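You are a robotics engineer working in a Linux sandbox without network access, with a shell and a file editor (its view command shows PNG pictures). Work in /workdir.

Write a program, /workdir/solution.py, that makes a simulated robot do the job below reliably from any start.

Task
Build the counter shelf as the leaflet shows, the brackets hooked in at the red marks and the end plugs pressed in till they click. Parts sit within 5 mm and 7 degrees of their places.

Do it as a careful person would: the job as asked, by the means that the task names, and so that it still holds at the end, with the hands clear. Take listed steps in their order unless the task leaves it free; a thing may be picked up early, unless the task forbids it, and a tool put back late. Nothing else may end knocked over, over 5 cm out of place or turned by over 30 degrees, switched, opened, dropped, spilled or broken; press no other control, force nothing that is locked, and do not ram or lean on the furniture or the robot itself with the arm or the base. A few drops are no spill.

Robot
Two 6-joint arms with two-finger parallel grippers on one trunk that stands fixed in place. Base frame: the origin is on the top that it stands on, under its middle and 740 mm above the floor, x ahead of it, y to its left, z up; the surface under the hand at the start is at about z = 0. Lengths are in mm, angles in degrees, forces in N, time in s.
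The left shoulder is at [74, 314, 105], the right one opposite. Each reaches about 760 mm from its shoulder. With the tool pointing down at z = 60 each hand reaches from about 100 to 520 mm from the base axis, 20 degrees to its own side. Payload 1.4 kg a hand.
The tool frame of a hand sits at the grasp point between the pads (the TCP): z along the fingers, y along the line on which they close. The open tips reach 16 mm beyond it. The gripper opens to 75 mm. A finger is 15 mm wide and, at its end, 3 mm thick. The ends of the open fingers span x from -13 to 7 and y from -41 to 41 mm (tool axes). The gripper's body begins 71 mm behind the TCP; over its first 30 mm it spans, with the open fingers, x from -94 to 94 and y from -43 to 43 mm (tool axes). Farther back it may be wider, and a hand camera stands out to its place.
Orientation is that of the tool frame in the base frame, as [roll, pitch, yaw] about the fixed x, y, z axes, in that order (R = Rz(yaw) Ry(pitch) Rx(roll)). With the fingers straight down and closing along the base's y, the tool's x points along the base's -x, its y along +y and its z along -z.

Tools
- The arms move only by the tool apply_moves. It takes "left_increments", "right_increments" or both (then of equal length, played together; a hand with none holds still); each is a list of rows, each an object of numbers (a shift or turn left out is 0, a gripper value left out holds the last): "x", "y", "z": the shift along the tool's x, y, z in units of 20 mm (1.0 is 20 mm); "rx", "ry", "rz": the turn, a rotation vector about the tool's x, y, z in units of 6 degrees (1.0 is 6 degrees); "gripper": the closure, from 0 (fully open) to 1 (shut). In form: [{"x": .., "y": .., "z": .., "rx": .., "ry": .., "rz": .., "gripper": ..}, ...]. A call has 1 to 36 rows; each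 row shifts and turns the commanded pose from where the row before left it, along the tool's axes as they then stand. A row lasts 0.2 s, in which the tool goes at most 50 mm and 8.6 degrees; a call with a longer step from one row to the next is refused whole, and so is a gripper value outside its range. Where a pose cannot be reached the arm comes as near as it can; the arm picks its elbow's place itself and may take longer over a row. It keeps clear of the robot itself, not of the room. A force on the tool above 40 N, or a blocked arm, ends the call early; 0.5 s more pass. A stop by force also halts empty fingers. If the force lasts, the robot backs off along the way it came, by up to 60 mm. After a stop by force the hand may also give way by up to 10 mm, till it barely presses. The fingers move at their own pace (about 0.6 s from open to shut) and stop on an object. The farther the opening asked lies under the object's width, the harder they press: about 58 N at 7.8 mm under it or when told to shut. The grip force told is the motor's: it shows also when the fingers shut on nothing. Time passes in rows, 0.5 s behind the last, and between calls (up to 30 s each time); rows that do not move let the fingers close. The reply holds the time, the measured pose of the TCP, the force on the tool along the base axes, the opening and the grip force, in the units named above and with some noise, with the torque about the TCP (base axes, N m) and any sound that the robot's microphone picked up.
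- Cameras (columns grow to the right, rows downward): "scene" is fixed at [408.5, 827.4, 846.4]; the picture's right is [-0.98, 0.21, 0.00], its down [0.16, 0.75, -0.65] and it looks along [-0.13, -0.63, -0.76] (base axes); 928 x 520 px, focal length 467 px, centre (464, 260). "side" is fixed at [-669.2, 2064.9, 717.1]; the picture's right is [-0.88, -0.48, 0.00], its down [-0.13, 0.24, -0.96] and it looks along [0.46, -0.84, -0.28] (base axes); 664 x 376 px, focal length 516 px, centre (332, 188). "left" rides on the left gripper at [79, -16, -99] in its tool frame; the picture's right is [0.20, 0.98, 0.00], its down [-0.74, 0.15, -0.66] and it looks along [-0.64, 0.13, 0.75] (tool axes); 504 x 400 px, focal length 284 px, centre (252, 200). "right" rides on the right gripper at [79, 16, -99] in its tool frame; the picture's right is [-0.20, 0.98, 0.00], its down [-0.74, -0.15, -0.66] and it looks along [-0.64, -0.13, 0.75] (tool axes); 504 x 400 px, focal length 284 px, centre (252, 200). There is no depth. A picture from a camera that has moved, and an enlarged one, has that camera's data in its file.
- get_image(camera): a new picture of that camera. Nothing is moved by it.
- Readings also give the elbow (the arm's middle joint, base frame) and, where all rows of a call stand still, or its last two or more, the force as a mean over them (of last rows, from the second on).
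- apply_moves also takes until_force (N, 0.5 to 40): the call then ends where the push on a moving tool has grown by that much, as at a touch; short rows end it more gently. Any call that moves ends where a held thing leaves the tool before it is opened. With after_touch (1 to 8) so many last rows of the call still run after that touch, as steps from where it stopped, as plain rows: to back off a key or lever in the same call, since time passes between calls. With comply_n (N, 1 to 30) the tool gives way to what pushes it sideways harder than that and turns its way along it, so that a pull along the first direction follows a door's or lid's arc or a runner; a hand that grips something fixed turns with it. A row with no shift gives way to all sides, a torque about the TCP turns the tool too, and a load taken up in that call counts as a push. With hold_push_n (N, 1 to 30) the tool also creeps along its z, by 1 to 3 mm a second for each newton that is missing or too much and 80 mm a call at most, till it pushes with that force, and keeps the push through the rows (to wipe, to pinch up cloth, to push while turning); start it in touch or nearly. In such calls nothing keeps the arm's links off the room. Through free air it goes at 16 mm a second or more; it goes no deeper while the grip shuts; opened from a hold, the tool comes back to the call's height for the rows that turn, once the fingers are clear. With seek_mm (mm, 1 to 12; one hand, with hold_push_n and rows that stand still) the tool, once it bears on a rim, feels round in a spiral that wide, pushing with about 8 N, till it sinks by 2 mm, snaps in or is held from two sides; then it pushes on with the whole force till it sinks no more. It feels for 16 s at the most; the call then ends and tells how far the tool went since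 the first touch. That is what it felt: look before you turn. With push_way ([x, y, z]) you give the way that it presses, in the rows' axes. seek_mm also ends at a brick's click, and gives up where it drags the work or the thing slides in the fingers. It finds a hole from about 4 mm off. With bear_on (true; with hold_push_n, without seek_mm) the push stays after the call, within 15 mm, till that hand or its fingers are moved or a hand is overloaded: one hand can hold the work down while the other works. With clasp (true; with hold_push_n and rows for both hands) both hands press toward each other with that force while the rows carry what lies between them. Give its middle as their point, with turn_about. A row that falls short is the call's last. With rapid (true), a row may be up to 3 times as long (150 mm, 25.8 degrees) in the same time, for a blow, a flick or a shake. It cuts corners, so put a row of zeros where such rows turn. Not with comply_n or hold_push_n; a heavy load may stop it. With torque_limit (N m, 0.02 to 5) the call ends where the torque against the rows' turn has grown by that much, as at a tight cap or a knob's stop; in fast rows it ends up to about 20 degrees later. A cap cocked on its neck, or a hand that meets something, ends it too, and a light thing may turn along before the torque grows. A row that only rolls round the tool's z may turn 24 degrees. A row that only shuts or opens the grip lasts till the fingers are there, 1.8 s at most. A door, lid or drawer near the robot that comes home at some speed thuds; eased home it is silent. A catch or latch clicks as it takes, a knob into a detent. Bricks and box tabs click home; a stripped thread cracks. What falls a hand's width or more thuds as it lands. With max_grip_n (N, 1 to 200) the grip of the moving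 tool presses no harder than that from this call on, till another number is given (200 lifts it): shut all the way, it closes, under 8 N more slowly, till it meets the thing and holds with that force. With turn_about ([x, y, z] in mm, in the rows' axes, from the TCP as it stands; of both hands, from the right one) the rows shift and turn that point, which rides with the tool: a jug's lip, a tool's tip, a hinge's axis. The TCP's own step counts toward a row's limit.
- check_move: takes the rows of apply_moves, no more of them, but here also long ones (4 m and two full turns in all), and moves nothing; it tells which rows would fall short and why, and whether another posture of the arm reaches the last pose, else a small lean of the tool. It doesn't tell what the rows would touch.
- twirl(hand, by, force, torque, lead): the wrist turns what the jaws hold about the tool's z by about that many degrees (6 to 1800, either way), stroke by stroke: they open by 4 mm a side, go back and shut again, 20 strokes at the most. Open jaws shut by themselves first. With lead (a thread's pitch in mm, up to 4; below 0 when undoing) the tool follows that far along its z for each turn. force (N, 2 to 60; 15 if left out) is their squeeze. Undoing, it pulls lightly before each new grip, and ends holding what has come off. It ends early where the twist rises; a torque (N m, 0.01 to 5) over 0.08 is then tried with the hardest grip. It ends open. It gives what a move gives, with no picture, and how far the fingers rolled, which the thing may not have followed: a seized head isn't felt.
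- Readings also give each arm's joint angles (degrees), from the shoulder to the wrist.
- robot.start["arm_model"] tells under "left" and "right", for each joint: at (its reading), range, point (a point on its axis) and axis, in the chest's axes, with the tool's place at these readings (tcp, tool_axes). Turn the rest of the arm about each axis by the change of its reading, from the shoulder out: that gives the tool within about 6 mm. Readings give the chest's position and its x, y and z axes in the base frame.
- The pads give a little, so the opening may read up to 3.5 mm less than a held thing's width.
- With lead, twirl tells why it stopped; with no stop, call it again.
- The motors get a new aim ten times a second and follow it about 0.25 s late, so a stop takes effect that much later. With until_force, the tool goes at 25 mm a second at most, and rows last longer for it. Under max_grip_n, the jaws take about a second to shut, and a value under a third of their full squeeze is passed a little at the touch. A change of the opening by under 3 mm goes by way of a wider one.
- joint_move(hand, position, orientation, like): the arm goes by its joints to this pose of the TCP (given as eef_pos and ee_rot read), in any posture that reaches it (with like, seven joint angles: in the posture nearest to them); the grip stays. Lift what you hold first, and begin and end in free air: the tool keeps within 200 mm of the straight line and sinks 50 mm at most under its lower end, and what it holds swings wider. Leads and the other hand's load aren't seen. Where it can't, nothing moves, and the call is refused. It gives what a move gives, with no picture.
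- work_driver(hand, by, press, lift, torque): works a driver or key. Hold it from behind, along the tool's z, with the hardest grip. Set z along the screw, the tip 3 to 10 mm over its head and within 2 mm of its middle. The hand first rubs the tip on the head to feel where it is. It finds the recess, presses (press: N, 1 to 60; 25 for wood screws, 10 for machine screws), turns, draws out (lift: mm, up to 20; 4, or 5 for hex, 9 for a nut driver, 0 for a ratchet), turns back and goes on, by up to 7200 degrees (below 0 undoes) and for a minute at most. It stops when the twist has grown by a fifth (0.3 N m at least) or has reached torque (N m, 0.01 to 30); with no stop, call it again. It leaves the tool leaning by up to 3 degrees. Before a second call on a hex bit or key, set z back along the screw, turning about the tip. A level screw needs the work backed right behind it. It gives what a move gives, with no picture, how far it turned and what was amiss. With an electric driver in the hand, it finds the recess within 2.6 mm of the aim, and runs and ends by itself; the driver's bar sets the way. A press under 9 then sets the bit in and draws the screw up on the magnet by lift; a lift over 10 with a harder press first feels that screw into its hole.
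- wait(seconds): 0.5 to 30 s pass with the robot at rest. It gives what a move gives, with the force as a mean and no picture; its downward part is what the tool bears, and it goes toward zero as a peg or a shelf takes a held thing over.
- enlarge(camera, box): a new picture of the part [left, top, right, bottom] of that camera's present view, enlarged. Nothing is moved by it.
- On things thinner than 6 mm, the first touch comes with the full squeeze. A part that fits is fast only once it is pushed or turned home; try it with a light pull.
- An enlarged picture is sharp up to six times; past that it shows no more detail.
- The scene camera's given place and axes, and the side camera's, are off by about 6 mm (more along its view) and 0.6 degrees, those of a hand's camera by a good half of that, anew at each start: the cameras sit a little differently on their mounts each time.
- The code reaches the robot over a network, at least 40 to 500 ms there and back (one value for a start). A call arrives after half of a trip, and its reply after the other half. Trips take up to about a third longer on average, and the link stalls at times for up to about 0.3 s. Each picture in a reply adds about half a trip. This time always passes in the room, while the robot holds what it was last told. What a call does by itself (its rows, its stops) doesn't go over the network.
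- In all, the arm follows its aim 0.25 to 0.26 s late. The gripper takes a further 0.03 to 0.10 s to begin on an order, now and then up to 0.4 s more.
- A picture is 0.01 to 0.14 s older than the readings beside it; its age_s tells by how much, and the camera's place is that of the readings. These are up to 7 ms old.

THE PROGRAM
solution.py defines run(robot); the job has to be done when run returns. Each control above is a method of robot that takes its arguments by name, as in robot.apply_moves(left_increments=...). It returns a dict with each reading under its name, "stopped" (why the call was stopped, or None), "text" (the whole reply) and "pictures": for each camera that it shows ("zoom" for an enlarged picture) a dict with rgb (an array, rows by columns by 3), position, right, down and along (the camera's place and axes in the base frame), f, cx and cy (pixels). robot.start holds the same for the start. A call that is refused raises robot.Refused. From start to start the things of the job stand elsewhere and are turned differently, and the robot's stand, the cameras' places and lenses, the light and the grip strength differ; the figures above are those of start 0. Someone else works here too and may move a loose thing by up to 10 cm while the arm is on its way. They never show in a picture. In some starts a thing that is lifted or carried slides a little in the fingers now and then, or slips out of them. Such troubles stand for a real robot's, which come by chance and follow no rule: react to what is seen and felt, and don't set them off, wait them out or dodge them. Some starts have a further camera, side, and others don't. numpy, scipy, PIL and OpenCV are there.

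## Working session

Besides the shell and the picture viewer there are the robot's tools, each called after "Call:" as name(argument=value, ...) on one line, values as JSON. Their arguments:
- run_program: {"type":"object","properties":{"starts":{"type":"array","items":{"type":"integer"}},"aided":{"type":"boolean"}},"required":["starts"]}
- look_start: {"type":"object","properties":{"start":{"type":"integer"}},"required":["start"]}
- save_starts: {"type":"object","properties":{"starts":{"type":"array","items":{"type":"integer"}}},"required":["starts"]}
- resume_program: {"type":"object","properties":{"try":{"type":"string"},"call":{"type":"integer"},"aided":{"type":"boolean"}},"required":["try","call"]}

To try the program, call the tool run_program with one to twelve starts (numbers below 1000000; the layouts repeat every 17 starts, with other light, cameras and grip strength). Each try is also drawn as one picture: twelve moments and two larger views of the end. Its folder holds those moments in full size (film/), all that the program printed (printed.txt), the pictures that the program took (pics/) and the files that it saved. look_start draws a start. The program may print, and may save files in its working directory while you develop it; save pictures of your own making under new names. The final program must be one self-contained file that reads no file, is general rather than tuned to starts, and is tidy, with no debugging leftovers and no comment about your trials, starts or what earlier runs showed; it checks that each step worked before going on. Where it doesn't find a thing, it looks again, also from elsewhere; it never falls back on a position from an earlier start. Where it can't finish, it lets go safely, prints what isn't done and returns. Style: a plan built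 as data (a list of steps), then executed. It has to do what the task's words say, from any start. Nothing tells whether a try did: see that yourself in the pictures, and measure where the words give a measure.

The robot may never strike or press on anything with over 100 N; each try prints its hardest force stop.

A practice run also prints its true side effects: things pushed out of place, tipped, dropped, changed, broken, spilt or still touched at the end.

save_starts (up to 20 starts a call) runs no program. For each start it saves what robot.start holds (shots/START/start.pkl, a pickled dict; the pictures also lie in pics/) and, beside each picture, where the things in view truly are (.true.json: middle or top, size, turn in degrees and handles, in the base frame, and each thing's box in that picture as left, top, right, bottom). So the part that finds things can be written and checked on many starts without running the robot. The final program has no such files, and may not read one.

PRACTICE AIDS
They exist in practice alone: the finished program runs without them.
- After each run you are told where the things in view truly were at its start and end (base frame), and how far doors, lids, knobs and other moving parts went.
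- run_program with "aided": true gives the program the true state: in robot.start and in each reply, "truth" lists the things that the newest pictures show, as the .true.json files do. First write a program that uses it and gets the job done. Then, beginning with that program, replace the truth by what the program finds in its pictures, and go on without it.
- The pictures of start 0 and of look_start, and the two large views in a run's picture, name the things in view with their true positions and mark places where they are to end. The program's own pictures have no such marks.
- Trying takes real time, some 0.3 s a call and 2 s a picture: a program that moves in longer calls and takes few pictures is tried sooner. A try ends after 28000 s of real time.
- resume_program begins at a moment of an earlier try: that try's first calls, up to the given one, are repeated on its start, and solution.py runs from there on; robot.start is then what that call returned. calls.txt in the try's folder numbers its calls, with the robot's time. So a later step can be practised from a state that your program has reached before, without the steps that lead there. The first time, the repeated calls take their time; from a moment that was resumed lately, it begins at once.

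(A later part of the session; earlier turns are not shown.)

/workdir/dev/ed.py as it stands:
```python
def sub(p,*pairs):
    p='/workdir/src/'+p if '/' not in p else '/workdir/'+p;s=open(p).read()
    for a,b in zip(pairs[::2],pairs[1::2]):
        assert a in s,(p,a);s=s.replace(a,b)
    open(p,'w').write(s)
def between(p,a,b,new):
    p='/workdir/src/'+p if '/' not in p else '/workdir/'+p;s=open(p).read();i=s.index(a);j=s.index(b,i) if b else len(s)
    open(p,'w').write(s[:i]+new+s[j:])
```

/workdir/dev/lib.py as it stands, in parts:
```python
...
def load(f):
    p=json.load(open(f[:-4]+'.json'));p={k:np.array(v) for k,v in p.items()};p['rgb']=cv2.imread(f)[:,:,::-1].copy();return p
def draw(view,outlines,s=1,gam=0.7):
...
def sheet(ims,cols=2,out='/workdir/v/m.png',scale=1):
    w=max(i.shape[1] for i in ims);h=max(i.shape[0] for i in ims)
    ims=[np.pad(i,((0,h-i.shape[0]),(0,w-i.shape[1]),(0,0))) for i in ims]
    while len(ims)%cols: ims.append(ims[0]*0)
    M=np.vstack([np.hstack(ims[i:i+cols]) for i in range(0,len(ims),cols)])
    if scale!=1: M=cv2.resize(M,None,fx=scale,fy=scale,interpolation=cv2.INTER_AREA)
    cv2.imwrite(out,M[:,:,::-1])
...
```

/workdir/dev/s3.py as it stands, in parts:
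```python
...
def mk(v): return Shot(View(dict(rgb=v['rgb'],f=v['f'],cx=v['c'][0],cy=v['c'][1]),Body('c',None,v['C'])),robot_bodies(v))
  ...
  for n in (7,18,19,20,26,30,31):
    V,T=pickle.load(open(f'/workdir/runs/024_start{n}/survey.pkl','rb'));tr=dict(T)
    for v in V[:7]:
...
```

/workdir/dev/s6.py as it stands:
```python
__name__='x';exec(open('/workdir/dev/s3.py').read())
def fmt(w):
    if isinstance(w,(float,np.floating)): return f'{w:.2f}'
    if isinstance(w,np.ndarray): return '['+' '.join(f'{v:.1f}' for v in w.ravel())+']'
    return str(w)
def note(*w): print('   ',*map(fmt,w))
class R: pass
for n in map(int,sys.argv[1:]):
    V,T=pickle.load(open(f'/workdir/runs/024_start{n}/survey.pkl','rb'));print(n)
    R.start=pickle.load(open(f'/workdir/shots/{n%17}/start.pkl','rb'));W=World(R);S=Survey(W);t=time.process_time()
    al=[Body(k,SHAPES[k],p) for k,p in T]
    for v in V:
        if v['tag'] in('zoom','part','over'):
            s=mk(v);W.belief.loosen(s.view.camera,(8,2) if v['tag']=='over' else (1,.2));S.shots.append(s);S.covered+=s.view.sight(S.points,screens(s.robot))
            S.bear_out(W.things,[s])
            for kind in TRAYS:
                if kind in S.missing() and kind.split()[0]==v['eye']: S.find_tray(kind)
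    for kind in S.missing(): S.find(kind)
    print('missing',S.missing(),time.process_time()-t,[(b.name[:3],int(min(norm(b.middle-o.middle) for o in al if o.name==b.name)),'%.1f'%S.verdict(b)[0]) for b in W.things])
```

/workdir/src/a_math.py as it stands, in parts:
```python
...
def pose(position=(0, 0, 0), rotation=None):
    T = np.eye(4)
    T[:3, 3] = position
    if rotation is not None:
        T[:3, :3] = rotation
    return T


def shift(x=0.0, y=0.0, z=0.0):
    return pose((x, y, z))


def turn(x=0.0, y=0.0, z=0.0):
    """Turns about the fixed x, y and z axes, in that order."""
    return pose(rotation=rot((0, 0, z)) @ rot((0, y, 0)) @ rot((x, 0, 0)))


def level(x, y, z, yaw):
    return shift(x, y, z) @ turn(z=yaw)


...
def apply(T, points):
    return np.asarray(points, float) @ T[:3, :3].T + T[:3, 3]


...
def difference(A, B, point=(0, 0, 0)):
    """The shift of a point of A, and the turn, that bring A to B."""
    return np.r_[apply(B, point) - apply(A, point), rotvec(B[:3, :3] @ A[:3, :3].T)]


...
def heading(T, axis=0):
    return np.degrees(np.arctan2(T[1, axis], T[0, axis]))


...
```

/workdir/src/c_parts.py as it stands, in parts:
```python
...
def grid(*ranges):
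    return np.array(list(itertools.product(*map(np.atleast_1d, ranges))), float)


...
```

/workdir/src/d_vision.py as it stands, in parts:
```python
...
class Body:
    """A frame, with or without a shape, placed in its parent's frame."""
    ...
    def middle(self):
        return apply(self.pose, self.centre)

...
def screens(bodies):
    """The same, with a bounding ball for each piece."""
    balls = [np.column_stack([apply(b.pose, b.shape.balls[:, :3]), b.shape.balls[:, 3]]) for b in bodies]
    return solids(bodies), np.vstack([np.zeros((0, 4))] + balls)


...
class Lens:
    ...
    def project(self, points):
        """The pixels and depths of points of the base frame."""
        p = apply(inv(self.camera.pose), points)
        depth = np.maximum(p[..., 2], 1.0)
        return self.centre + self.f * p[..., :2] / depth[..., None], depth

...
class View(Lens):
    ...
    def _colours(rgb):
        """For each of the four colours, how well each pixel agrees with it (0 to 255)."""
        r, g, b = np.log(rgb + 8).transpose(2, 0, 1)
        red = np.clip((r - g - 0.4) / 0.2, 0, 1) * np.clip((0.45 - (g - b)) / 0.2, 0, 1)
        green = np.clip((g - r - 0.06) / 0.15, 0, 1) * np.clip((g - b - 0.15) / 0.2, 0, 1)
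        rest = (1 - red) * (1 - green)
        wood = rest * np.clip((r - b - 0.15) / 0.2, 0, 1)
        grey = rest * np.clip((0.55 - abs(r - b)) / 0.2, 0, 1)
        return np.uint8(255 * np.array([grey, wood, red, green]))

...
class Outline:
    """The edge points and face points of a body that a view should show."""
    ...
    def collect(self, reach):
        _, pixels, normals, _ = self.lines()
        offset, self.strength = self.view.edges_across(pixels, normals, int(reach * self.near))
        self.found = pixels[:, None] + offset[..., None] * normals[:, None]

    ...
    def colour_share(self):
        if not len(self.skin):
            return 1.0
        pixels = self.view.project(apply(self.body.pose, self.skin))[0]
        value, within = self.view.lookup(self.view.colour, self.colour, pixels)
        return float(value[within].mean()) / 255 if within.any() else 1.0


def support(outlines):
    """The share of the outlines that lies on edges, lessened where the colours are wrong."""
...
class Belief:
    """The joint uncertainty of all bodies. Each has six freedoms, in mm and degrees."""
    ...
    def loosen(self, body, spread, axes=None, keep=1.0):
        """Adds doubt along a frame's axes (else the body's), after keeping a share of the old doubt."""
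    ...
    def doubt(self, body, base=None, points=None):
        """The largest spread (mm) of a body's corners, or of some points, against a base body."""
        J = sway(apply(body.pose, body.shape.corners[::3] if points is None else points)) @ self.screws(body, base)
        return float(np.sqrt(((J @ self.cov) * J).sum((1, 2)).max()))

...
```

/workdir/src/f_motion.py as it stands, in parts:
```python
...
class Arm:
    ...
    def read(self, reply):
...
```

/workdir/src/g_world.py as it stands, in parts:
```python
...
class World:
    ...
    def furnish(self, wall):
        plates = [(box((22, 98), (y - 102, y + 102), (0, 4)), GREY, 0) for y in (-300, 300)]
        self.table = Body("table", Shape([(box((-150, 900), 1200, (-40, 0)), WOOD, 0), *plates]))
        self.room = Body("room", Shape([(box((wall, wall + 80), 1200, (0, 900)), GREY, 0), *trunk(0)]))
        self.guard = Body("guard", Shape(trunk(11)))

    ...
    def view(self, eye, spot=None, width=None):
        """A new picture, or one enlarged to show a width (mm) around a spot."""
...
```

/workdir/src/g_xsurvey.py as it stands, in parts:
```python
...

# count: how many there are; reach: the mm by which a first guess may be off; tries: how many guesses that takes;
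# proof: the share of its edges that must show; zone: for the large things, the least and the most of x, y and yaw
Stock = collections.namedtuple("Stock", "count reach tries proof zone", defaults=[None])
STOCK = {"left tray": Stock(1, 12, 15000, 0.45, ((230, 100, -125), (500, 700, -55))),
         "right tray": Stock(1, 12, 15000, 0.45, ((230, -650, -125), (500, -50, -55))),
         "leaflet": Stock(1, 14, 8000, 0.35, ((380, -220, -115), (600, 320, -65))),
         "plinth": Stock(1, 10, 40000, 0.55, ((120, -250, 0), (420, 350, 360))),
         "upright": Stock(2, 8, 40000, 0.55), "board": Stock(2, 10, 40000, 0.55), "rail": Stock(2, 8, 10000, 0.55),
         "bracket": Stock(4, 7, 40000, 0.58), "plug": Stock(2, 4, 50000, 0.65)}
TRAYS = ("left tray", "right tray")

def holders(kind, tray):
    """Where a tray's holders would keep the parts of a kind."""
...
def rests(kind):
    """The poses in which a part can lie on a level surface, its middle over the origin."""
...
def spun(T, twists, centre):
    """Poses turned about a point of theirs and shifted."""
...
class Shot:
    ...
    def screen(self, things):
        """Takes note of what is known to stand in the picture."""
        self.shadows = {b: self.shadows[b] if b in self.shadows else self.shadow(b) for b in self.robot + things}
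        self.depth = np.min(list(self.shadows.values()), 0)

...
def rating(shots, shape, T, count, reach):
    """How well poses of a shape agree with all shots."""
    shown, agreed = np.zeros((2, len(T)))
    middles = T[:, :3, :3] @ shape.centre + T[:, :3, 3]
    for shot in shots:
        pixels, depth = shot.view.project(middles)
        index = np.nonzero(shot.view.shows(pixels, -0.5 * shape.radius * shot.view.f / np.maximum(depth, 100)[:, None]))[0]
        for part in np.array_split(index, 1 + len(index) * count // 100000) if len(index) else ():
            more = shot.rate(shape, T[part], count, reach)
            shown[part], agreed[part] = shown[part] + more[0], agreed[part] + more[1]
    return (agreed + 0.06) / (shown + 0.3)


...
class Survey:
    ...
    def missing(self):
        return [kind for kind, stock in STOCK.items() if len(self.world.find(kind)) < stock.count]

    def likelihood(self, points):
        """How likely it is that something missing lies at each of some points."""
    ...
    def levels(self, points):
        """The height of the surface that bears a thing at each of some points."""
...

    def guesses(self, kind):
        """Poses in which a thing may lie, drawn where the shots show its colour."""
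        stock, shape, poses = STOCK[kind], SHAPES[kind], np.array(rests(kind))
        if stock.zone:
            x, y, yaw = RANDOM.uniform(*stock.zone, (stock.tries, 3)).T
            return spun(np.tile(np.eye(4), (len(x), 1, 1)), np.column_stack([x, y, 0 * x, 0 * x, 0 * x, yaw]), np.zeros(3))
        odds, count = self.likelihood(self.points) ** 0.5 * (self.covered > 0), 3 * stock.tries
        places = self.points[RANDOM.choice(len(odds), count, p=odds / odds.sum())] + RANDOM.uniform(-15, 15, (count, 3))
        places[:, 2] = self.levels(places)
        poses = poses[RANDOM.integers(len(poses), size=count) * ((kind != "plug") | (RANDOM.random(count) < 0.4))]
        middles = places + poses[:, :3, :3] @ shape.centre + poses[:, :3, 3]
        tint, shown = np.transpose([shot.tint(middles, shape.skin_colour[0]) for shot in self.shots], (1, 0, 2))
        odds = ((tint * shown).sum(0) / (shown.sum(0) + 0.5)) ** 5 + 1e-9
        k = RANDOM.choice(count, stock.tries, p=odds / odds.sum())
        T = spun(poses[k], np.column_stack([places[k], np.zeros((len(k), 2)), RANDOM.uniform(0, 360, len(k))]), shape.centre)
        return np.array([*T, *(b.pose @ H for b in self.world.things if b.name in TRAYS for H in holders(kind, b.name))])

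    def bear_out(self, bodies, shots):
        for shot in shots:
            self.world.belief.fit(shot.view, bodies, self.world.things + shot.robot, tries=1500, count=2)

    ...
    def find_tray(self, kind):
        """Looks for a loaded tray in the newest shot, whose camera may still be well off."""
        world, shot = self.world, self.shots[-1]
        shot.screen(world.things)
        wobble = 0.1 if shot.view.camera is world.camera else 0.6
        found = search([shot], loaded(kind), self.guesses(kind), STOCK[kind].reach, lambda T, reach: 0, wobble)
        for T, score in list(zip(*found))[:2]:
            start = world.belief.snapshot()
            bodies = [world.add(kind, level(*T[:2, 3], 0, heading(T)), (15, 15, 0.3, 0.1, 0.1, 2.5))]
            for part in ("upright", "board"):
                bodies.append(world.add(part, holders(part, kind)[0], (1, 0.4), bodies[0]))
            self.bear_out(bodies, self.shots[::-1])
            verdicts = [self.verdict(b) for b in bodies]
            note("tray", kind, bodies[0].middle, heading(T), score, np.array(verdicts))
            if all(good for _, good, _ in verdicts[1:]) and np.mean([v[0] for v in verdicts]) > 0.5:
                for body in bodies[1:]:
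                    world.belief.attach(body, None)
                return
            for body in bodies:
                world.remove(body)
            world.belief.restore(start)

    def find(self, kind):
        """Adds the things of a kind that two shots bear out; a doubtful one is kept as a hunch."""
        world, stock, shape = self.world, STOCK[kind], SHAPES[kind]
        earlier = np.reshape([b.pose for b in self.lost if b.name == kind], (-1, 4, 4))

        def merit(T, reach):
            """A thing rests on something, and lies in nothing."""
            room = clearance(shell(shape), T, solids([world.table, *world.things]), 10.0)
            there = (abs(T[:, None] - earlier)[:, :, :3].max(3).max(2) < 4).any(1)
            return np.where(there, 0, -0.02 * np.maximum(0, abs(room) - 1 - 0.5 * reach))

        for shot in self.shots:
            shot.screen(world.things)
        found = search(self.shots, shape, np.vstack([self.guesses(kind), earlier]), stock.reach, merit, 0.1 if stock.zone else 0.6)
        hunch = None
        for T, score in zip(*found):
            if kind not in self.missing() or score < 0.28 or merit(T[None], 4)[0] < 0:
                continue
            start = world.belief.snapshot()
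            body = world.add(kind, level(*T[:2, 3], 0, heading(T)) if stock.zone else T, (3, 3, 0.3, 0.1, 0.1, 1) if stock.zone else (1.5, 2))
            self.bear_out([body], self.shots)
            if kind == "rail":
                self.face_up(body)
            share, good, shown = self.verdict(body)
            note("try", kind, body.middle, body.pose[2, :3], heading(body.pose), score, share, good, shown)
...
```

```bash
cd /workdir && export OMP_NUM_THREADS=1 && cat > /tmp/e1.py <<'E'
exec(open('/workdir/dev/ed.py').read())
between('g_xsurvey.py','# count: how many','TRAYS =','''# count: how many there are; reach: the mm by which a first guess may be off; tries: how many guesses that takes;
# proof: the share of its edges that must show; probes: points of it that are grey; zone: for the large things, the
# least and the most of x, y and yaw
Stock = collections.namedtuple("Stock", "count reach tries proof probes zone", defaults=[None, None])
STOCK = {"left tray": Stock(1, 12, 12000, 0.45, grid(0, (-140, 140), 8), ((230, 100, -125), (500, 700, -55))),
         "right tray": Stock(1, 12, 12000, 0.45, grid(0, (-140, 140), 8), ((230, -650, -125), (500, -50, -55))),
         "plinth": Stock(1, 9, 25000, 0.56, grid((-SOCKET_X, SOCKET_X), SOCKET_Y, 45), ((120, -220, 0), (400, 320, 360))),
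         "upright": Stock(2, 8, 30000, 0.55), "board": Stock(2, 10, 30000, 0.55), "rail": Stock(2, 8, 10000, 0.55),
         "bracket": Stock(4, 7, 30000, 0.56), "plug": Stock(2, 4, 40000, 0.64)}
''')
between('g_xsurvey.py','    def guesses(self, kind):','    def bear_out','''    def tinted(self, points, colour):
        """How far the shots agree that points have a colour."""
        tint = shown = 0
        for shot in self.shots:
            value, shows = shot.tint(points, colour)
            tint, shown = tint + value * shows, shown + shows
        return (tint + 0.1) / (shown + 0.5)

    def guesses(self, kind):
        """Poses in which a thing may lie, drawn where the shots show its colour."""
        stock, shape, poses = STOCK[kind], SHAPES[kind], np.array(rests(kind))
        count = (3 if kind != "plinth" else 12) * stock.tries
        if stock.zone:
            places, rest = RANDOM.uniform(*stock.zone, (count, 3)), np.zeros(count, int)
            yaws, places[:, 2] = places[:, 2].copy(), 0
            spin = Rotation.from_euler("z", yaws[:, None], degrees=True)
            odds = np.prod([self.tinted(places + spin.apply(probe), GREY) ** 2 for probe in stock.probes], 0)
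        else:
            odds = self.likelihood(self.points) ** 0.5 * (self.covered > 0)
            places = self.points[RANDOM.choice(len(odds), count, p=odds / odds.sum())] + RANDOM.uniform(-15, 15, (count, 3))
            yaws, places[:, 2] = RANDOM.uniform(0, 360, count), self.levels(places)
            rest = RANDOM.integers(len(poses), size=count) * ((kind != "plug") | (RANDOM.random(count) < 0.4))
            odds = self.tinted(places + (poses[:, :3, :3] @ shape.centre + poses[:, :3, 3])[rest], shape.skin_colour[0]) ** 5
        k = np.argsort(RANDOM.exponential(size=count) / odds)[:stock.tries]
        T = spun(poses[rest[k]], np.column_stack([places[k], np.zeros((len(k), 2)), yaws[k]]), shape.centre)
        return np.vstack([T] + [[b.pose @ H] for b in self.world.things if b.name in TRAYS for H in holders(kind, b.name)])

''')
sub('g_xsurvey.py','''    def find(self, kind):''','''    def find_leaflet(self):
        """It stands between the trays, just before the wall."""
        world = self.world
        x, y, _ = np.mean([b.middle for b in world.things if b.name in TRAYS], 0)
        leaflet = world.add("leaflet", level(x + 130, y, 0, -90), (8, 8, 0.3, 0.1, 0.1, 1.5))
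        self.bear_out([leaflet], self.shots)
        note("leaflet", leaflet.middle, heading(leaflet.pose))
        world.furnish(leaflet.middle[0] + 120)

    def find(self, kind):''')
sub('dev/s6.py',"    for kind in S.missing(): S.find(kind)","    S.find_leaflet()\n    for kind in S.missing(): S.find(kind)",
"            S.bear_out(W.things,[s])","            S.bear_out(W.things,[s])\n            if os.environ.get('D'): print(v['tag'],v['eye'],[(b.name[:3],b.middle.round().tolist(),round(W.belief.doubt(b),1)) for b in W.things if b.name=='left tray'],difference(v['C'],s.view.camera.pose))")
E
python3 /tmp/e1.py; D=1 python3 dev/s6.py 19 | cut -c1-150; python3 dev/s6.py 31 7 18 26 30 | grep -v "try \(bra\|rai\)\|pegs"
```

```text
19
over left [] [ 0.  0.  0.  0. -0. -0.]
    tray left tray [382.1 404.9 20.5] -89.97 0.40 [0.5 1.0 1.0 0.7 1.0 1.0 0.8 1.0 1.0]
over left [('lef', [382.0, 406.0, 20.0], 9.5)] [ 0.69 -1.64  1.71  0.69  0.46  0.19]
over right [('lef', [382.0, 406.0, 20.0], 9.5)] [ 0.  0.  0. -0.  0.  0.]
31
    tray left tray [378.4 375.5 20.5] -88.55 0.45 [0.5 1.0 1.0 0.7 1.0 1.0 0.8 1.0 1.0]Traceback (most recent call last):
  File "/workdir/dev/s6.py", line 18, in <module>
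    if kind in S.missing() and kind.split()[0]==v['eye']: S.find_tray(kind)
                                                          ~~~~~~~~~~~^^^^^^
  File "/workdir/src/g_xsurvey.py", line 320, in find_tray
    found = search([shot], loaded(kind), self.guesses(kind), STOCK[kind].reach, lambda T, reach: 0, wobble)
                                         ~~~~~~~~~~~~^^^^^^
  File "/workdir/src/g_xsurvey.py", line 285, in guesses
    odds = np.prod([self.tinted(places + spin.apply(probe), GREY) ** 2 for probe in stock.probes], 0)
                    ~~~~~~~~~~~^^^^^^^^^^^^^^^^^^^^^^^^^^^^^^^^^^
  File "/workdir/src/g_xsurvey.py", line 273, in tinted
    value, shows = shot.tint(points, colour)
                   ~~~~~~~~~^^^^^^^^^^^^^^^^
  File "/workdir/src/g_xsurvey.py", line 100, in tint
    at, shown = self.locate(apply(inv(self.view.camera.pose), points).T, 6)
                ~~~~~~~~~~~^^^^^^^^^^^^^^^^^^^^^^^^^^^^^^^^^^^^^^^^^^^^^^^^
  File "/workdir/src/g_xsurvey.py", line 95, in locate
    shown &= z < self.depth.ravel().take(v // self.STEP * self.depth.shape[1] + u // self.STEP, mode="clip") + slack
                 ^^^^^^^^^^
AttributeError: 'Shot' object has no attribute 'depth'
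Traceback (most recent call last):
  File "/workdir/dev/s6.py", line 18, in <module>
    if kind in S.missing() and kind.split()[0]==v['eye']: S.find_tray(kind)
                                                          ~~~~~~~~~~~^^^^^^
  File "/workdir/src/g_xsurvey.py", line 320, in find_tray
    found = search([shot], loaded(kind), self.guesses(kind), STOCK[kind].reach, lambda T, reach: 0, wobble)
                                         ~~~~~~~~~~~~^^^^^^
  File "/workdir/src/g_xsurvey.py", line 285, in guesses
    odds = np.prod([self.tinted(places + spin.apply(probe), GREY) ** 2 for probe in stock.probes], 0)
                    ~~~~~~~~~~~^^^^^^^^^^^^^^^^^^^^^^^^^^^^^^^^^^
  File "/workdir/src/g_xsurvey.py", line 273, in tinted
    value, shows = shot.tint(points, colour)
                   ~~~~~~~~~^^^^^^^^^^^^^^^^
  File "/workdir/src/g_xsurvey.py", line 100, in tint
    at, shown = self.locate(apply(inv(self.view.camera.pose), points).T, 6)
                ~~~~~~~~~~~^^^^^^^^^^^^^^^^^^^^^^^^^^^^^^^^^^^^^^^^^^^^^^^^
  File "/workdir/src/g_xsurvey.py", line 95, in locate
    shown &= z < self.depth.ravel().take(v // self.STEP * self.depth.shape[1] + u // self.STEP, mode="clip") + slack
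                 ^^^^^^^^^^
AttributeError: 'Shot' object has no attribute 'depth'
```

```bash
cd /workdir && export OMP_NUM_THREADS=1 && cat > /tmp/e1.py <<'E'
exec(open('/workdir/dev/ed.py').read())
sub('g_xsurvey.py','''        shot.screen(world.things)
        wobble''','''        wobble''','''        for shot in self.shots:
            shot.screen(world.things)
''','','''        count = (3 if kind''','''        for shot in self.shots:
            shot.screen(self.world.things)
        count = (3 if kind''')
E
python3 /tmp/e1.py; D=1 python3 dev/s6.py 19 | cut -c1-150|grep -v "try \(bra\|rai\)\|pegs"; python3 dev/s6.py 31 7 18 26 30 | grep -v "try \(bra\|rai\)\|pegs"
```

```text
19
over left [] [ 0.  0.  0.  0. -0. -0.]
    tray left tray [382.1 404.9 20.5] -89.97 0.40 [0.5 1.0 1.0 0.7 1.0 1.0 0.8 1.0 1.0]
over left [('lef', [382.0, 406.0, 20.0], 9.5)] [ 0.69 -1.64  1.71  0.69  0.46  0.19]
over right [('lef', [382.0, 406.0, 20.0], 9.5)] [ 0.  0.  0. -0.  0.  0.]
    tray right tray [376.5 -268.7 20.5] -88.74 0.40 [0.5 1.0 1.0 0.7 1.0 1.0 0.7 1.0 1.0]
over right [('lef', [382.0, 406.0, 20.0], 9.5)] [ 1.16 -2.6  -6.43 -2.16  1.38 -0.3 ]
zoom scene [('lef', [384.0, 392.0, 20.0], 3.9)] [-0.01  0.56  0.58 -0.8   0.    0.17]
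zoom scene [('lef', [384.0, 392.0, 20.0], 3.1)] [ 0.03  0.44 -0.18 -0.77 -0.01  0.08]
part left [('lef', [384.0, 392.0, 20.0], 3.1)] [ 0.  0.  0.  0.  0. -0.]
part left [('lef', [390.0, 404.0, 20.0], 1.8)] [-0.78 -3.04 -0.14 -0.44 -0.29  0.32]
part left [('lef', [386.0, 405.0, 20.0], 1.4)] [ 2.49 -1.68 -0.51 -0.4  -0.54 -0.02]
zoom scene [('lef', [386.0, 405.0, 20.0], 1.4)] [-0.11  0.05 -0.65  0.04  0.02 -0.05]
zoom scene [('lef', [386.0, 405.0, 20.0], 1.4)] [-0.17  0.15 -0.29  0.05  0.01 -0.03]
part right [('lef', [386.0, 405.0, 20.0], 1.4)] [-0.13  0.25  0.67  0.13  0.01 -0.04]
part right [('lef', [386.0, 405.0, 20.0], 1.4)] [-0.44  0.47  0.22 -0.07 -0.02 -0.08]
part right [('lef', [386.0, 405.0, 20.0], 1.4)] [ 0.  0.  0. -0. -0. -0.]
    leaflet [523.8 65.4 132.8] -89.24
    try plinth [249.0 65.9 34.6] [-0.0 -0.0 1.0] -69.64 0.41 0.45 4 11
    try plug [487.7 299.4 23.1] [-0.9 -0.0 0.4] -91.33 0.46 0.29 0 4
    try plug [419.1 500.9 21.8] [-0.0 -1.0 -0.2] 3.31 0.41 0.32 0 4
    try plug [425.7 298.5 16.6] [-0.1 0.9 0.4] -1.36 0.40 0.21 1 3
    try plug [299.8 580.3 13.4] [-0.0 -0.0 1.0] 72.68 0.38 0.57 2 3
    try plug [340.9 -238.8 18.0] [0.0 -0.9 0.3] 0.35 0.36 0.28 0 4
    try plug [340.1 509.0 18.1] [-0.0 1.0 0.2] 1.14 0.32 0.26 0 4
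missing ['plinth', 'plug'] 19.013895165 [('lef', 5, '0.6'), ('upr', 7, '0.8'), ('boa', 6, '0.7'), ('rig', 2, '0.7'), ('upr', 2, '0.7'), ('boa', 2, '0.
31
    tray left tray [378.4 375.5 20.5] -88.55 0.45 [0.5 1.0 1.0 0.7 1.0 1.0 0.8 1.0 1.0]
    tray right tray [389.6 -312.0 20.5] -92.66 0.46 [0.5 1.0 1.0 0.7 1.0 1.0 0.9 1.0 1.0]
    leaflet [513.1 22.0 133.7] -90.21
    try plinth [221.5 32.5 33.9] [0.0 0.0 1.0] 106.31 0.36 0.53 8 8
    try plinth [117.3 88.4 34.1] [0.0 0.0 1.0] -163.06 0.33 0.34 3 7
    try plug [169.7 446.0 11.6] [0.0 0.0 1.0] 93.07 0.46 0.87 3 3
    try plug [288.7 -447.2 11.3] [0.0 0.0 1.0] 20.29 0.43 0.81 4 4
missing ['plinth'] 20.132885244 [('lef', 1, '0.6'), ('upr', 1, '0.6'), ('boa', 1, '0.7'), ('rig', 1, '0.7'), ('upr', 1, '0.8'), ('boa', 1, '0.8'), ('lea', 3, '0.5'), ('rai', 1, '0.8'), ('rai', 0, '0.8'), ('bra', 1, '0.7'), ('bra', 2, '0.8'), ('bra', 1, '0.7'), ('bra', 1, '0.7'), ('plu', 1, '0.9'), ('plu', 899, '0.8')]
7
    tray left tray [376.1 409.7 20.5] -90.16 0.37 [0.5 1.0 1.0 0.6 1.0 1.0 0.9 1.0 1.0]
    tray right tray [372.8 -283.2 20.5] -89.23 0.42 [0.6 1.0 1.0 0.8 1.0 1.0 0.7 1.0 1.0]
    leaflet [514.5 65.7 132.4] -90.25
    try plinth [295.9 68.4 34.8] [-0.0 -0.0 1.0] -89.88 0.44 0.63 8 9
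    try plug [244.8 -311.4 19.7] [-0.0 -0.0 1.0] -88.93 0.49 0.75 5 5
    try plug [146.6 400.2 12.3] [0.1 0.0 1.0] 159.17 0.48 0.94 1 1
    try plug [346.8 -259.1 18.5] [-0.0 1.0 0.0] -174.37 0.39 0.34 1 5
    try plug [248.7 -389.1 21.0] [-0.0 0.9 0.4] 178.67 0.38 0.21 0 3
missing ['plug'] 20.549228623999998 [('lef', 2, '0.6'), ('upr', 3, '0.6'), ('boa', 1, '0.8'), ('rig', 2, '0.7'), ('upr', 2, '0.8'), ('boa', 2, '0.8'), ('lea', 4, '0.5'), ('pli', 2, '0.6'), ('rai', 2, '0.9'), ('rai', 2, '0.8'), ('bra', 2, '0.8'), ('bra', 2, '0.7'), ('bra', 1, '0.7'), ('bra', 2, '0.6'), ('plu', 2, '0.8')]
18
    tray left tray [369.8 401.2 20.5] -91.42 0.41 [0.6 1.0 1.0 0.7 1.0 1.0 0.8 1.0 1.0]
    tray right tray [376.6 -267.8 20.5] -87.02 0.40 [0.5 1.0 1.0 0.7 1.0 1.0 0.7 1.0 1.0]
    leaflet [510.7 69.8 133.4] -89.35
    try plinth [220.3 67.4 34.2] [0.0 0.0 1.0] 94.69 0.37 0.50 4 8
    try plinth [129.2 138.9 34.2] [-0.0 0.0 1.0] -174.79 0.32 0.43 1 4
    try plug [375.6 -422.9 12.1] [0.1 -0.0 1.0] -141.49 0.47 0.72 2 2
    try plug [222.1 504.2 18.9] [-0.0 -0.1 1.0] -87.21 0.42 0.52 2 2
    try plug [225.2 -366.4 15.8] [-0.2 0.9 0.3] 175.09 0.42 0.47 1 2
    try plug [226.3 313.7 18.3] [-0.0 -0.3 1.0] -3.13 0.41 0.45 2 3
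    try plug [526.3 505.2 21.9] [-0.9 -0.1 0.5] -179.87 0.38 0.46 1 2
missing ['plinth', 'bracket', 'plug'] 21.980255254000006 [('lef', 1, '0.7'), ('upr', 2, '0.8'), ('boa', 2, '0.8'), ('rig', 1, '0.7'), ('upr', 0, '0.8'), ('boa', 1, '0.8'), ('lea', 2, '0.5'), ('rai', 1, '0.8'), ('rai', 1, '0.8'), ('bra', 1, '0.8'), ('bra', 2, '0.7'), ('bra', 1, '0.7'), ('plu', 1, '0.7')]
26
    tray left tray [372.3 465.3 20.5] -88.07 0.35 [0.5 1.0 1.0 0.8 1.0 1.0 0.9 1.0 1.0]
    tray right tray [385.7 -216.3 20.5] -90.24 0.33 [0.7 1.0 1.0 0.8 1.0 1.0 0.7 1.0 1.0]
    leaflet [516.1 120.0 133.0] -89.99
    try plinth [296.3 149.5 33.8] [-0.0 -0.0 1.0] -91.10 0.42 0.60 5 7
    try plug [147.5 -229.7 12.0] [0.0 -0.0 1.0] 73.94 0.44 0.77 3 3
    try plug [238.4 584.3 11.5] [0.0 0.0 1.0] 154.63 0.42 0.78 4 4
missing [] 19.705359204999993 [('lef', 0, '0.7'), ('upr', 0, '0.8'), ('boa', 1, '0.6'), ('rig', 0, '0.7'), ('upr', 0, '0.7'), ('boa', 0, '0.6'), ('lea', 4, '0.5'), ('pli', 2, '0.6'), ('rai', 0, '0.8'), ('rai', 0, '0.8'), ('bra', 0, '0.7'), ('bra', 1, '0.7'), ('bra', 1, '0.7'), ('bra', 0, '0.7'), ('plu', 0, '0.8'), ('plu', 1, '0.8')]
30
    tray left tray [382.4 309.3 20.5] -87.91 0.46 [0.6 1.0 1.0 0.8 1.0 1.0 0.8 1.0 1.0]
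    tray right tray [380.4 -357.2 20.5] -88.27 0.45 [0.7 1.0 1.0 0.8 1.0 1.0 0.8 1.0 1.0]
    leaflet [513.1 -36.5 133.4] -90.28
    try plinth [231.9 -42.3 34.9] [0.0 0.0 1.0] 112.52 0.41 0.52 6 9
    try plug [216.3 -407.5 15.7] [-0.0 0.9 0.4] 88.71 0.40 0.33 0 3
    try plug [375.7 -470.8 19.1] [0.1 -0.9 0.4] 0.90 0.39 0.36 1 2
    try plug [297.7 -470.3 16.3] [-0.0 -0.9 0.3] 1.24 0.38 0.31 0 2
    try plug [216.7 -279.7 16.4] [-0.2 0.9 0.4] 84.09 0.37 0.21 0 5
    try plug [439.0 -471.0 16.8] [0.0 -1.0 0.3] -0.95 0.36 0.29 0 2
missing ['plinth', 'plug'] 20.837198513999994 [('lef', 2, '0.6'), ('upr', 3, '0.8'), ('boa', 2, '0.8'), ('rig', 2, '0.7'), ('upr', 2, '0.8'), ('boa', 2, '0.8'), ('lea', 6, '0.6'), ('rai', 2, '0.9'), ('rai', 59, '0.7'), ('bra', 2, '0.8'), ('bra', 2, '0.7'), ('bra', 2, '0.8'), ('bra', 3, '0.7')]
```

```bash
cd /workdir && export OMP_NUM_THREADS=1 && cat > dev/s7.py <<'E'
__name__='x';exec(open('/workdir/dev/s3.py').read())
ims=[]
for n in map(int,sys.argv[2:]):
  V,T=pickle.load(open(f'/workdir/runs/024_start{n}/survey.pkl','rb'));al=[Body(k,SHAPES[k],p) for k,p in T];b=[b for b in al if b.name==sys.argv[1]][0];row=[];shots=[]
  for v in V:
    if v['tag'] in('zoom','part','over'):
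        s=mk(v);B=Belief();B.loosen(s.view.camera,(8,2) if v['tag']=='over' else (1,.2));B.fit(s.view,[x for x in al if x.name!='leaflet'],al+s.robot);s.screen([x for x in al if x is not b]);shots.append(s)
        o=Outline(s.view,b,screens(al+s.robot))
        if o.weight.sum()>2:
            o.collect(5);im=cv2.resize(draw(s.view,[o]),(400,400*s.view.size[1]//s.view.size[0]),interpolation=cv2.INTER_AREA);cv2.putText(im,f'{support([o]):.2f} w{o.weight.sum():.0f} c{o.colour_share():.1f}',(4,14),0,.5,(255,0,0),2);row.append((o.weight.sum(),im))
  ims+=[r[1] for r in sorted(row,key=lambda r:-r[0])][:4]
  print(n,[rating(shots,b.shape,np.array([b.pose,b.pose@turn(z=180),b.pose@shift(y=110)@turn(z=180)]),c,r) for c,r in((36,9),(110,.8))])
sheet(ims,4)
E
python3 dev/s7.py plinth 31 18
```

```text
31 [array([0.5, 0.5, 0.3]), array([0.39, 0.41, 0.24])]
18 [array([0.53, 0.5 , 0.32]), array([0.42, 0.34, 0.24])]
```

View /workdir/v/m.png

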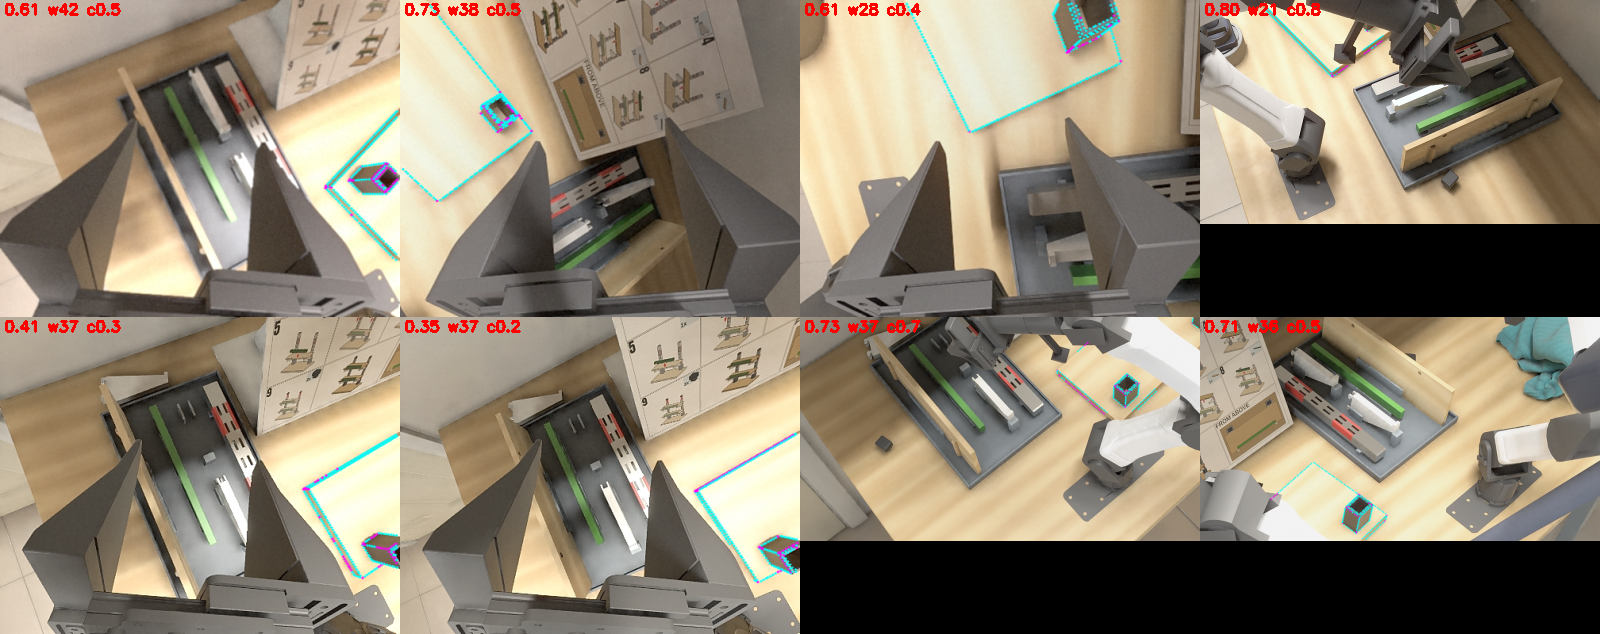

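```bash
cd /workdir && export OMP_NUM_THREADS=1 && cat > dev/s8.py <<'E'
__name__='x';exec(open('/workdir/dev/s3.py').read())
st=collections.defaultdict(list)
for n in (7,18,19,20,26,30,31):
    V,T=pickle.load(open(f'/workdir/runs/024_start{n}/survey.pkl','rb'));al=[Body(k,SHAPES[k],p) for k,p in T]
    for v in V:
        if v['tag'] not in('zoom','part'): continue
        s=mk(v);bl=screens(al+s.robot);view=s.view;rgb=cv2.GaussianBlur(np.float32(view.rgb),(0,0),1.2);L=np.log(rgb+8);top=np.percentile(L.mean(2),90)
        for b in al:
            o=Outline(view,b,bl)
            if len(o.skin)>15 and b.name in('plinth','plug','board'):
                px=view.project(apply(b.pose,o.skin))[0].round().astype(int)
                for l,c,k in zip(L[px[:,1],px[:,0]],o.colour,view.colour[o.colour,px[:,1],px[:,0]]): st[b.name,int(c),v['tag']].append((l[0]-l[2],l.mean()-top,np.exp(l[0])-8,k/255))
for k,v in sorted(st.items()):
    v=np.array(v);print(k,len(v),*[np.percentile(v[:,j],[5,25,50,75,95]) for j in range(3)],v[:,3].mean().round(2))
E
python3 dev/s8.py
```

```text
('board', 1, 'part') 2283 [0.39 0.52 0.59 0.66 0.74] [-1.31 -1.02 -0.67 -0.44 -0.2 ] [ 60.69  94.92 134.68 172.95 216.54] 0.99
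('board', 1, 'zoom') 2225 [0.13 0.44 0.56 0.65 0.73] [-1.25 -0.73 -0.45 -0.2  -0.01] [ 74.94 122.69 148.66 179.36 217.48] 0.87
('plinth', 0, 'part') 982 [0.02 0.19 0.4  0.53 0.62] [-1.67 -1.28 -1.04 -0.86 -0.57] [ 37.23  53.61  77.52 101.12 131.11] 0.58
('plinth', 0, 'zoom') 1088 [-0.32 -0.06  0.15  0.39  0.52] [-1.87 -1.22 -1.   -0.9  -0.68] [ 25.85  54.73  64.44  78.79 109.38] 0.82
('plinth', 1, 'part') 749 [0.09 0.2  0.3  0.45 0.68] [-0.73 -0.06  0.01  0.06  0.19] [128.17 204.54 250.93 254.46 254.85] 0.62
('plinth', 1, 'zoom') 721 [-0.01  0.2   0.39  0.53  0.63] [-0.63 -0.31 -0.07  0.04  0.14] [124.88 173.82 215.25 235.79 245.39] 0.68
('plug', 0, 'part') 1581 [-0.03  0.06  0.13  0.32  0.56] [-1.75 -1.37 -1.05 -0.7  -0.31] [ 30.56  51.56  70.61 102.06 178.91] 0.86
('plug', 0, 'zoom') 1498 [-0.26 -0.01  0.06  0.18  0.49] [-1.89 -1.38 -1.13 -1.02 -0.58] [ 24.66  44.62  54.09  68.68 118.51] 0.93
```

```bash
cd /workdir && export OMP_NUM_THREADS=1 && cat > /tmp/e1.py <<'E'
exec(open('/workdir/dev/ed.py').read())
sub('d_vision.py','''        wood = rest * np.clip((r - b - 0.15) / 0.2, 0, 1)
        grey = rest * np.clip((0.55 - abs(r - b)) / 0.2, 0, 1)
''','''        glare, dark = (rgb[..., 0] - 205) / 30, np.clip((np.percentile(g[::4, ::4], 90) - 0.6 - g) / 0.4, 0, 1)
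        wood = rest * np.clip(np.maximum((r - b - 0.15) / 0.2, glare), 0, 1)
        grey = rest * np.clip((0.55 + 0.1 * dark - abs(r - b)) / 0.2, 0, 1)
''')
sub('g_xsurvey.py','''    return (agreed + 0.06) / (shown + 0.3)''','''    return (agreed - (0.2 + 0.014 * reach) * shown) / (shown + 0.4) ** 0.7''',
'score < 0.28','score < 0.04','''How well poses of a shape agree with all shots.''','''By how much poses of a shape agree with the shots, beyond chance.''')
sub('dev/s6.py','(8,2) if v[\'tag\']==\'over\' else (1,.2));','(8,2) if v[\'tag\']==\'over\' else (1,.2));[W.belief.loosen(b,(.4,.15)) for b in W.things];')
E
python3 /tmp/e1.py; (python3 dev/s6.py 19 31 7 > /tmp/a.txt &  python3 dev/s6.py 18 20 26 30 > /tmp/b.txt; wait); cat /tmp/a.txt /tmp/b.txt | grep -v "pegs\|tray \[\|leaflet \["|cut -c1-120
```

```text
19
    try plinth [240.5 71.0 34.3] [-0.0 -0.0 1.0] -69.89 0.30 0.72 10 11
    try rail [400.4 -292.6 24.1] [-0.0 0.0 1.0] -0.04 0.51 0.79 5 5
    try rail [401.4 434.6 25.4] [0.0 0.0 1.0] -0.20 0.37 0.81 6 6
    try bracket [313.0 383.8 34.8] [-0.0 0.0 1.0] -89.80 0.53 0.80 6 6
    try bracket [468.1 383.8 36.3] [0.0 0.0 1.0] -89.93 0.42 0.75 5 5
    try bracket [301.9 -238.6 33.1] [-0.1 0.1 1.0] 74.35 0.42 0.70 4 5
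    try bracket [482.0 -243.2 21.0] [0.0 0.3 0.9] 89.74 0.31 0.67 5 5
    try plug [500.9 301.1 21.2] [-0.9 -0.0 0.4] -97.54 0.33 0.32 0 3
    try plug [296.4 583.1 12.5] [-0.0 0.0 1.0] 73.70 0.29 0.80 3 3
    try plug [468.1 303.3 18.3] [-0.9 -0.1 0.4] -105.67 0.29 0.28 2 4
    try plug [102.2 -189.1 12.5] [0.0 -0.0 1.0] -43.28 0.23 0.65 3 3
missing [] 20.649564863000002 [('lef', 1, '0.6'), ('upr', 1, '0.8'), ('boa', 0, '0.8'), ('rig', 2, '0.6'), ('upr', 1, '0
31
    try plinth [220.4 31.4 34.4] [-0.0 0.0 1.0] -73.40 0.25 0.77 8 9
    try rail [401.8 -343.6 25.8] [0.0 -0.0 1.0] -0.08 0.41 0.82 5 5
    try rail [402.5 396.0 24.4] [0.0 -0.0 1.0] 0.15 0.37 0.71 6 6
    try bracket [468.4 -278.8 38.1] [0.0 -0.0 1.0] 83.81 0.54 0.72 4 5
    try bracket [469.3 347.0 35.3] [-0.0 -0.0 1.0] -89.68 0.49 0.74 5 5
    try bracket [313.7 -293.0 36.0] [-0.0 0.0 1.0] -90.10 0.45 0.67 6 6
    try bracket [314.4 346.4 35.6] [0.0 -0.0 1.0] -89.96 0.45 0.64 5 6
    try plug [169.8 445.2 12.5] [0.0 -0.0 1.0] -87.23 0.32 0.88 3 3
    try plug [290.3 -447.9 11.7] [0.0 0.1 1.0] 21.05 0.31 0.79 4 4
missing [] 20.417365246 [('lef', 0, '0.6'), ('upr', 0, '0.6'), ('boa', 0, '0.7'), ('rig', 0, '0.6'), ('upr', 2, '0.7'), 
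7
    try plinth [295.4 71.1 34.6] [-0.0 -0.0 1.0] -89.91 0.37 0.72 8 9
    try rail [399.8 -304.5 23.5] [-0.0 0.0 1.0] -0.13 0.60 0.86 5 5
    try rail [401.2 434.7 22.6] [0.0 0.0 1.0] -0.23 0.46 0.86 6 6
    try bracket [312.6 384.4 33.6] [0.0 -0.0 1.0] -90.16 0.57 0.75 6 6
    try bracket [466.5 -254.6 34.4] [-0.0 -0.0 1.0] -90.13 0.53 0.80 5 5
    try bracket [353.1 -126.7 6.7] [-1.0 -0.0 -0.0] 143.56 0.51 0.75 5 5
    try bracket [468.5 384.2 33.1] [0.0 0.0 1.0] -90.02 0.45 0.74 5 5
    try plug [244.4 -308.8 19.6] [0.0 -0.0 1.0] -90.23 0.33 0.77 5 5
    try plug [147.1 398.1 12.5] [-0.0 -0.0 1.0] -21.87 0.29 0.97 1 1
    try plug [341.2 -249.2 22.9] [-0.0 1.0 0.0] -178.12 0.20 0.36 1 5
    try plug [283.1 -179.8 23.7] [-0.0 0.0 1.0] -178.69 0.20 0.17 0 4
    try plug [534.8 509.0 18.5] [-0.2 -0.0 -1.0] 179.10 0.20 0.21 0 4
    try plug [345.6 -278.4 23.0] [-0.1 0.9 0.5] -177.55 0.19 0.38 1 5
missing ['plug'] 21.010620004000003 [('lef', 3, '0.6'), ('upr', 0, '0.7'), ('boa', 1, '0.8'), ('rig', 0, '0.7'), ('upr',
18
    try plinth [218.8 66.5 34.1] [0.0 0.0 1.0] 95.09 0.30 0.61 7 8
    try rail [401.5 -294.3 23.8] [-0.0 -0.0 1.0] 0.06 0.46 0.79 5 5
    try rail [400.6 433.0 21.9] [0.0 -0.0 1.0] -0.08 0.46 0.90 6 6
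    try bracket [312.3 383.0 34.1] [0.0 0.0 1.0] -90.16 0.58 0.76 6 6
    try bracket [467.6 -243.9 34.3] [-0.0 -0.0 1.0] -89.83 0.51 0.77 5 5
    try bracket [312.7 -244.5 35.1] [0.0 -0.0 1.0] -89.85 0.47 0.69 5 5
    try bracket [574.7 446.1 6.1] [-1.0 -0.0 0.0] -110.20 0.41 0.76 4 4
    try plug [383.3 586.0 11.5] [0.0 0.1 1.0] -164.44 0.29 0.84 4 4
    try plug [375.4 -423.3 11.8] [0.1 -0.0 1.0] -139.89 0.29 0.70 2 2
missing [] 19.744070594 [('lef', 1, '0.6'), ('upr', 0, '0.8'), ('boa', 2, '0.7'), ('rig', 2, '0.6'), ('upr', 1, '0.7'), 
20
    try plinth [303.0 22.0 34.2] [0.0 -0.0 1.0] -92.75 0.35 0.76 7 9
    try rail [402.3 384.3 23.3] [-0.0 0.0 1.0] -179.78 0.41 0.78 6 6
    try rail [440.0 384.1 22.5] [0.0 0.0 1.0] 179.99 0.21 0.50 3 6
    try rail [355.3 -468.4 5.1] [-0.0 1.0 -0.0] 170.99 0.20 0.90 3 3
    try bracket [313.1 334.1 34.2] [0.0 0.0 1.0] -89.74 0.48 0.76 5 5
    try bracket [316.0 -296.2 34.5] [-0.0 0.0 1.0] -92.31 0.44 0.71 6 6
    try bracket [469.1 334.7 34.5] [-0.0 0.0 1.0] -89.67 0.40 0.71 5 5
    try bracket [450.7 -287.9 33.4] [-0.0 -0.0 1.0] -97.45 0.30 0.55 4 5
    try bracket [342.1 -222.2 21.6] [0.1 0.3 1.0] 87.81 0.22 0.35 1 4
    try bracket [419.6 -224.7 35.0] [0.1 0.0 1.0] -93.03 0.19 0.12 0 4
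    try plug [247.0 387.8 18.0] [0.0 0.0 1.0] -91.69 0.30 0.78 4 4
    try plug [276.9 -335.8 18.7] [-0.0 -0.0 1.0] -22.96 0.23 0.74 4 4
missing ['bracket'] 22.135167225 [('lef', 2, '0.6'), ('upr', 1, '0.8'), ('boa', 1, '0.7'), ('rig', 1, '0.6'), ('upr', 0,
26
    try plinth [295.4 150.5 34.3] [0.0 -0.0 1.0] -91.23 0.31 0.68 7 7
    try rail [401.1 483.5 23.5] [0.0 0.0 1.0] 0.25 0.42 0.82 5 5
    try rail [378.2 -384.3 5.9] [-0.0 -1.0 0.0] 18.92 0.30 0.83 5 5
    try bracket [313.3 432.9 34.3] [0.0 0.0 1.0] -89.75 0.53 0.74 5 5
    try bracket [313.3 -194.0 34.9] [-0.0 0.0 1.0] -89.82 0.51 0.73 6 6
    try bracket [468.2 433.8 34.8] [-0.0 0.0 1.0] -89.83 0.50 0.75 5 5
    try bracket [468.4 -194.2 34.5] [-0.0 -0.0 1.0] -89.91 0.34 0.70 4 4
    try plug [147.7 -230.4 11.7] [0.0 -0.0 1.0] 73.88 0.27 0.79 3 3
    try plug [237.2 584.3 11.6] [0.0 0.0 1.0] 154.22 0.25 0.80 4 4
missing [] 19.281356334999998 [('lef', 0, '0.6'), ('upr', 0, '0.8'), ('boa', 0, '0.6'), ('rig', 0, '0.7'), ('upr', 0, '0
30
    try plinth [231.8 -44.1 34.9] [0.0 0.0 1.0] 112.77 0.31 0.51 5 9
    try plinth [129.7 -77.4 34.0] [-0.0 -0.0 1.0] -67.48 0.09 0.46 2 7
    try plinth [184.9 -146.6 34.3] [-0.0 -0.0 1.0] -157.61 0.07 0.25 0 7
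    try plinth [138.0 180.3 34.4] [-0.0 0.0 1.0] 112.76 0.05 0.31 2 7
    try rail [199.8 -375.1 23.5] [0.0 0.0 1.0] -176.95 0.32 0.71 3 4
    try rail [408.1 329.2 22.4] [-0.0 -0.1 1.0] 0.94 0.29 0.85 4 4
    try bracket [312.4 -339.5 34.5] [0.0 0.0 1.0] -89.95 0.48 0.70 5 6
    try bracket [467.8 -339.3 34.3] [-0.0 0.0 1.0] -90.02 0.48 0.77 6 6
    try bracket [317.5 278.8 37.0] [0.0 -0.0 1.0] -89.00 0.40 0.66 4 4
    try bracket [473.2 281.7 36.5] [0.0 0.0 1.0] -88.80 0.39 0.77 4 4
    try plug [372.4 -380.1 17.4] [0.0 -0.9 0.4] -0.50 0.23 0.36 1 5
    try plug [203.5 -514.9 10.5] [0.0 -0.0 1.0] -22.68 0.21 0.85 2 2
    try plug [335.8 -458.4 20.2] [-0.0 -1.0 -0.3] -178.60 0.20 0.27 0 2
    try plug [324.0 576.4 9.4] [-1.0 0.0 0.0] 179.89 0.20 0.32 1 4
    try plug [233.3 206.3 17.3] [-0.0 -0.9 0.5] -3.51 0.17 0.52 3 3
    try plug [310.2 -392.2 18.6] [0.1 0.1 1.0] -2.12 0.16 0.21 0 5
missing ['plinth', 'plug'] 23.413033354000007 [('lef', 5, '0.6'), ('upr', 5, '0.8'), ('boa', 4, '0.7'), ('rig', 3, '0.7'
```

```bash
cd /workdir && export OMP_NUM_THREADS=1 && python3 dev/s7.py rail 30 >/dev/null; cat > /tmp/q.py <<'E'
import pickle
V,T=pickle.load(open('/workdir/runs/024_start30/survey.pkl','rb'));print([(k,p[:3,3].round()) for k,p in T if k=='rail'])
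E
python3 /tmp/q.py
```

```text
[('rail', array([406., 334.,  17.])), ('rail', array([ 229., -377.,   17.]))]
```

View /workdir/v/m.png

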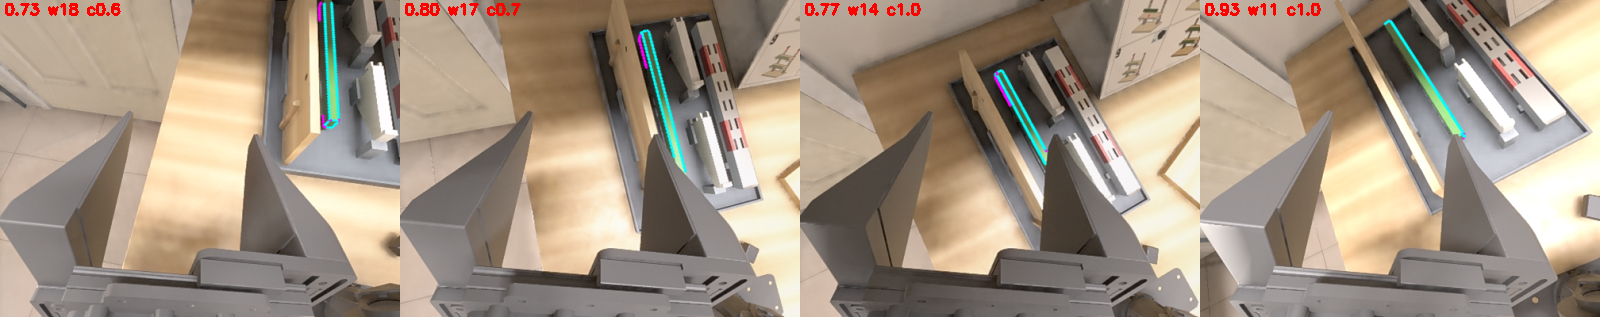

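```bash
cd /workdir && export OMP_NUM_THREADS=1 && sed -i 's/sys.argv\[1\]\]\[0\]/sys.argv[1]][-1]/' dev/s7.py && python3 dev/s7.py rail 30 >/dev/null
```

```text
(no output)
```

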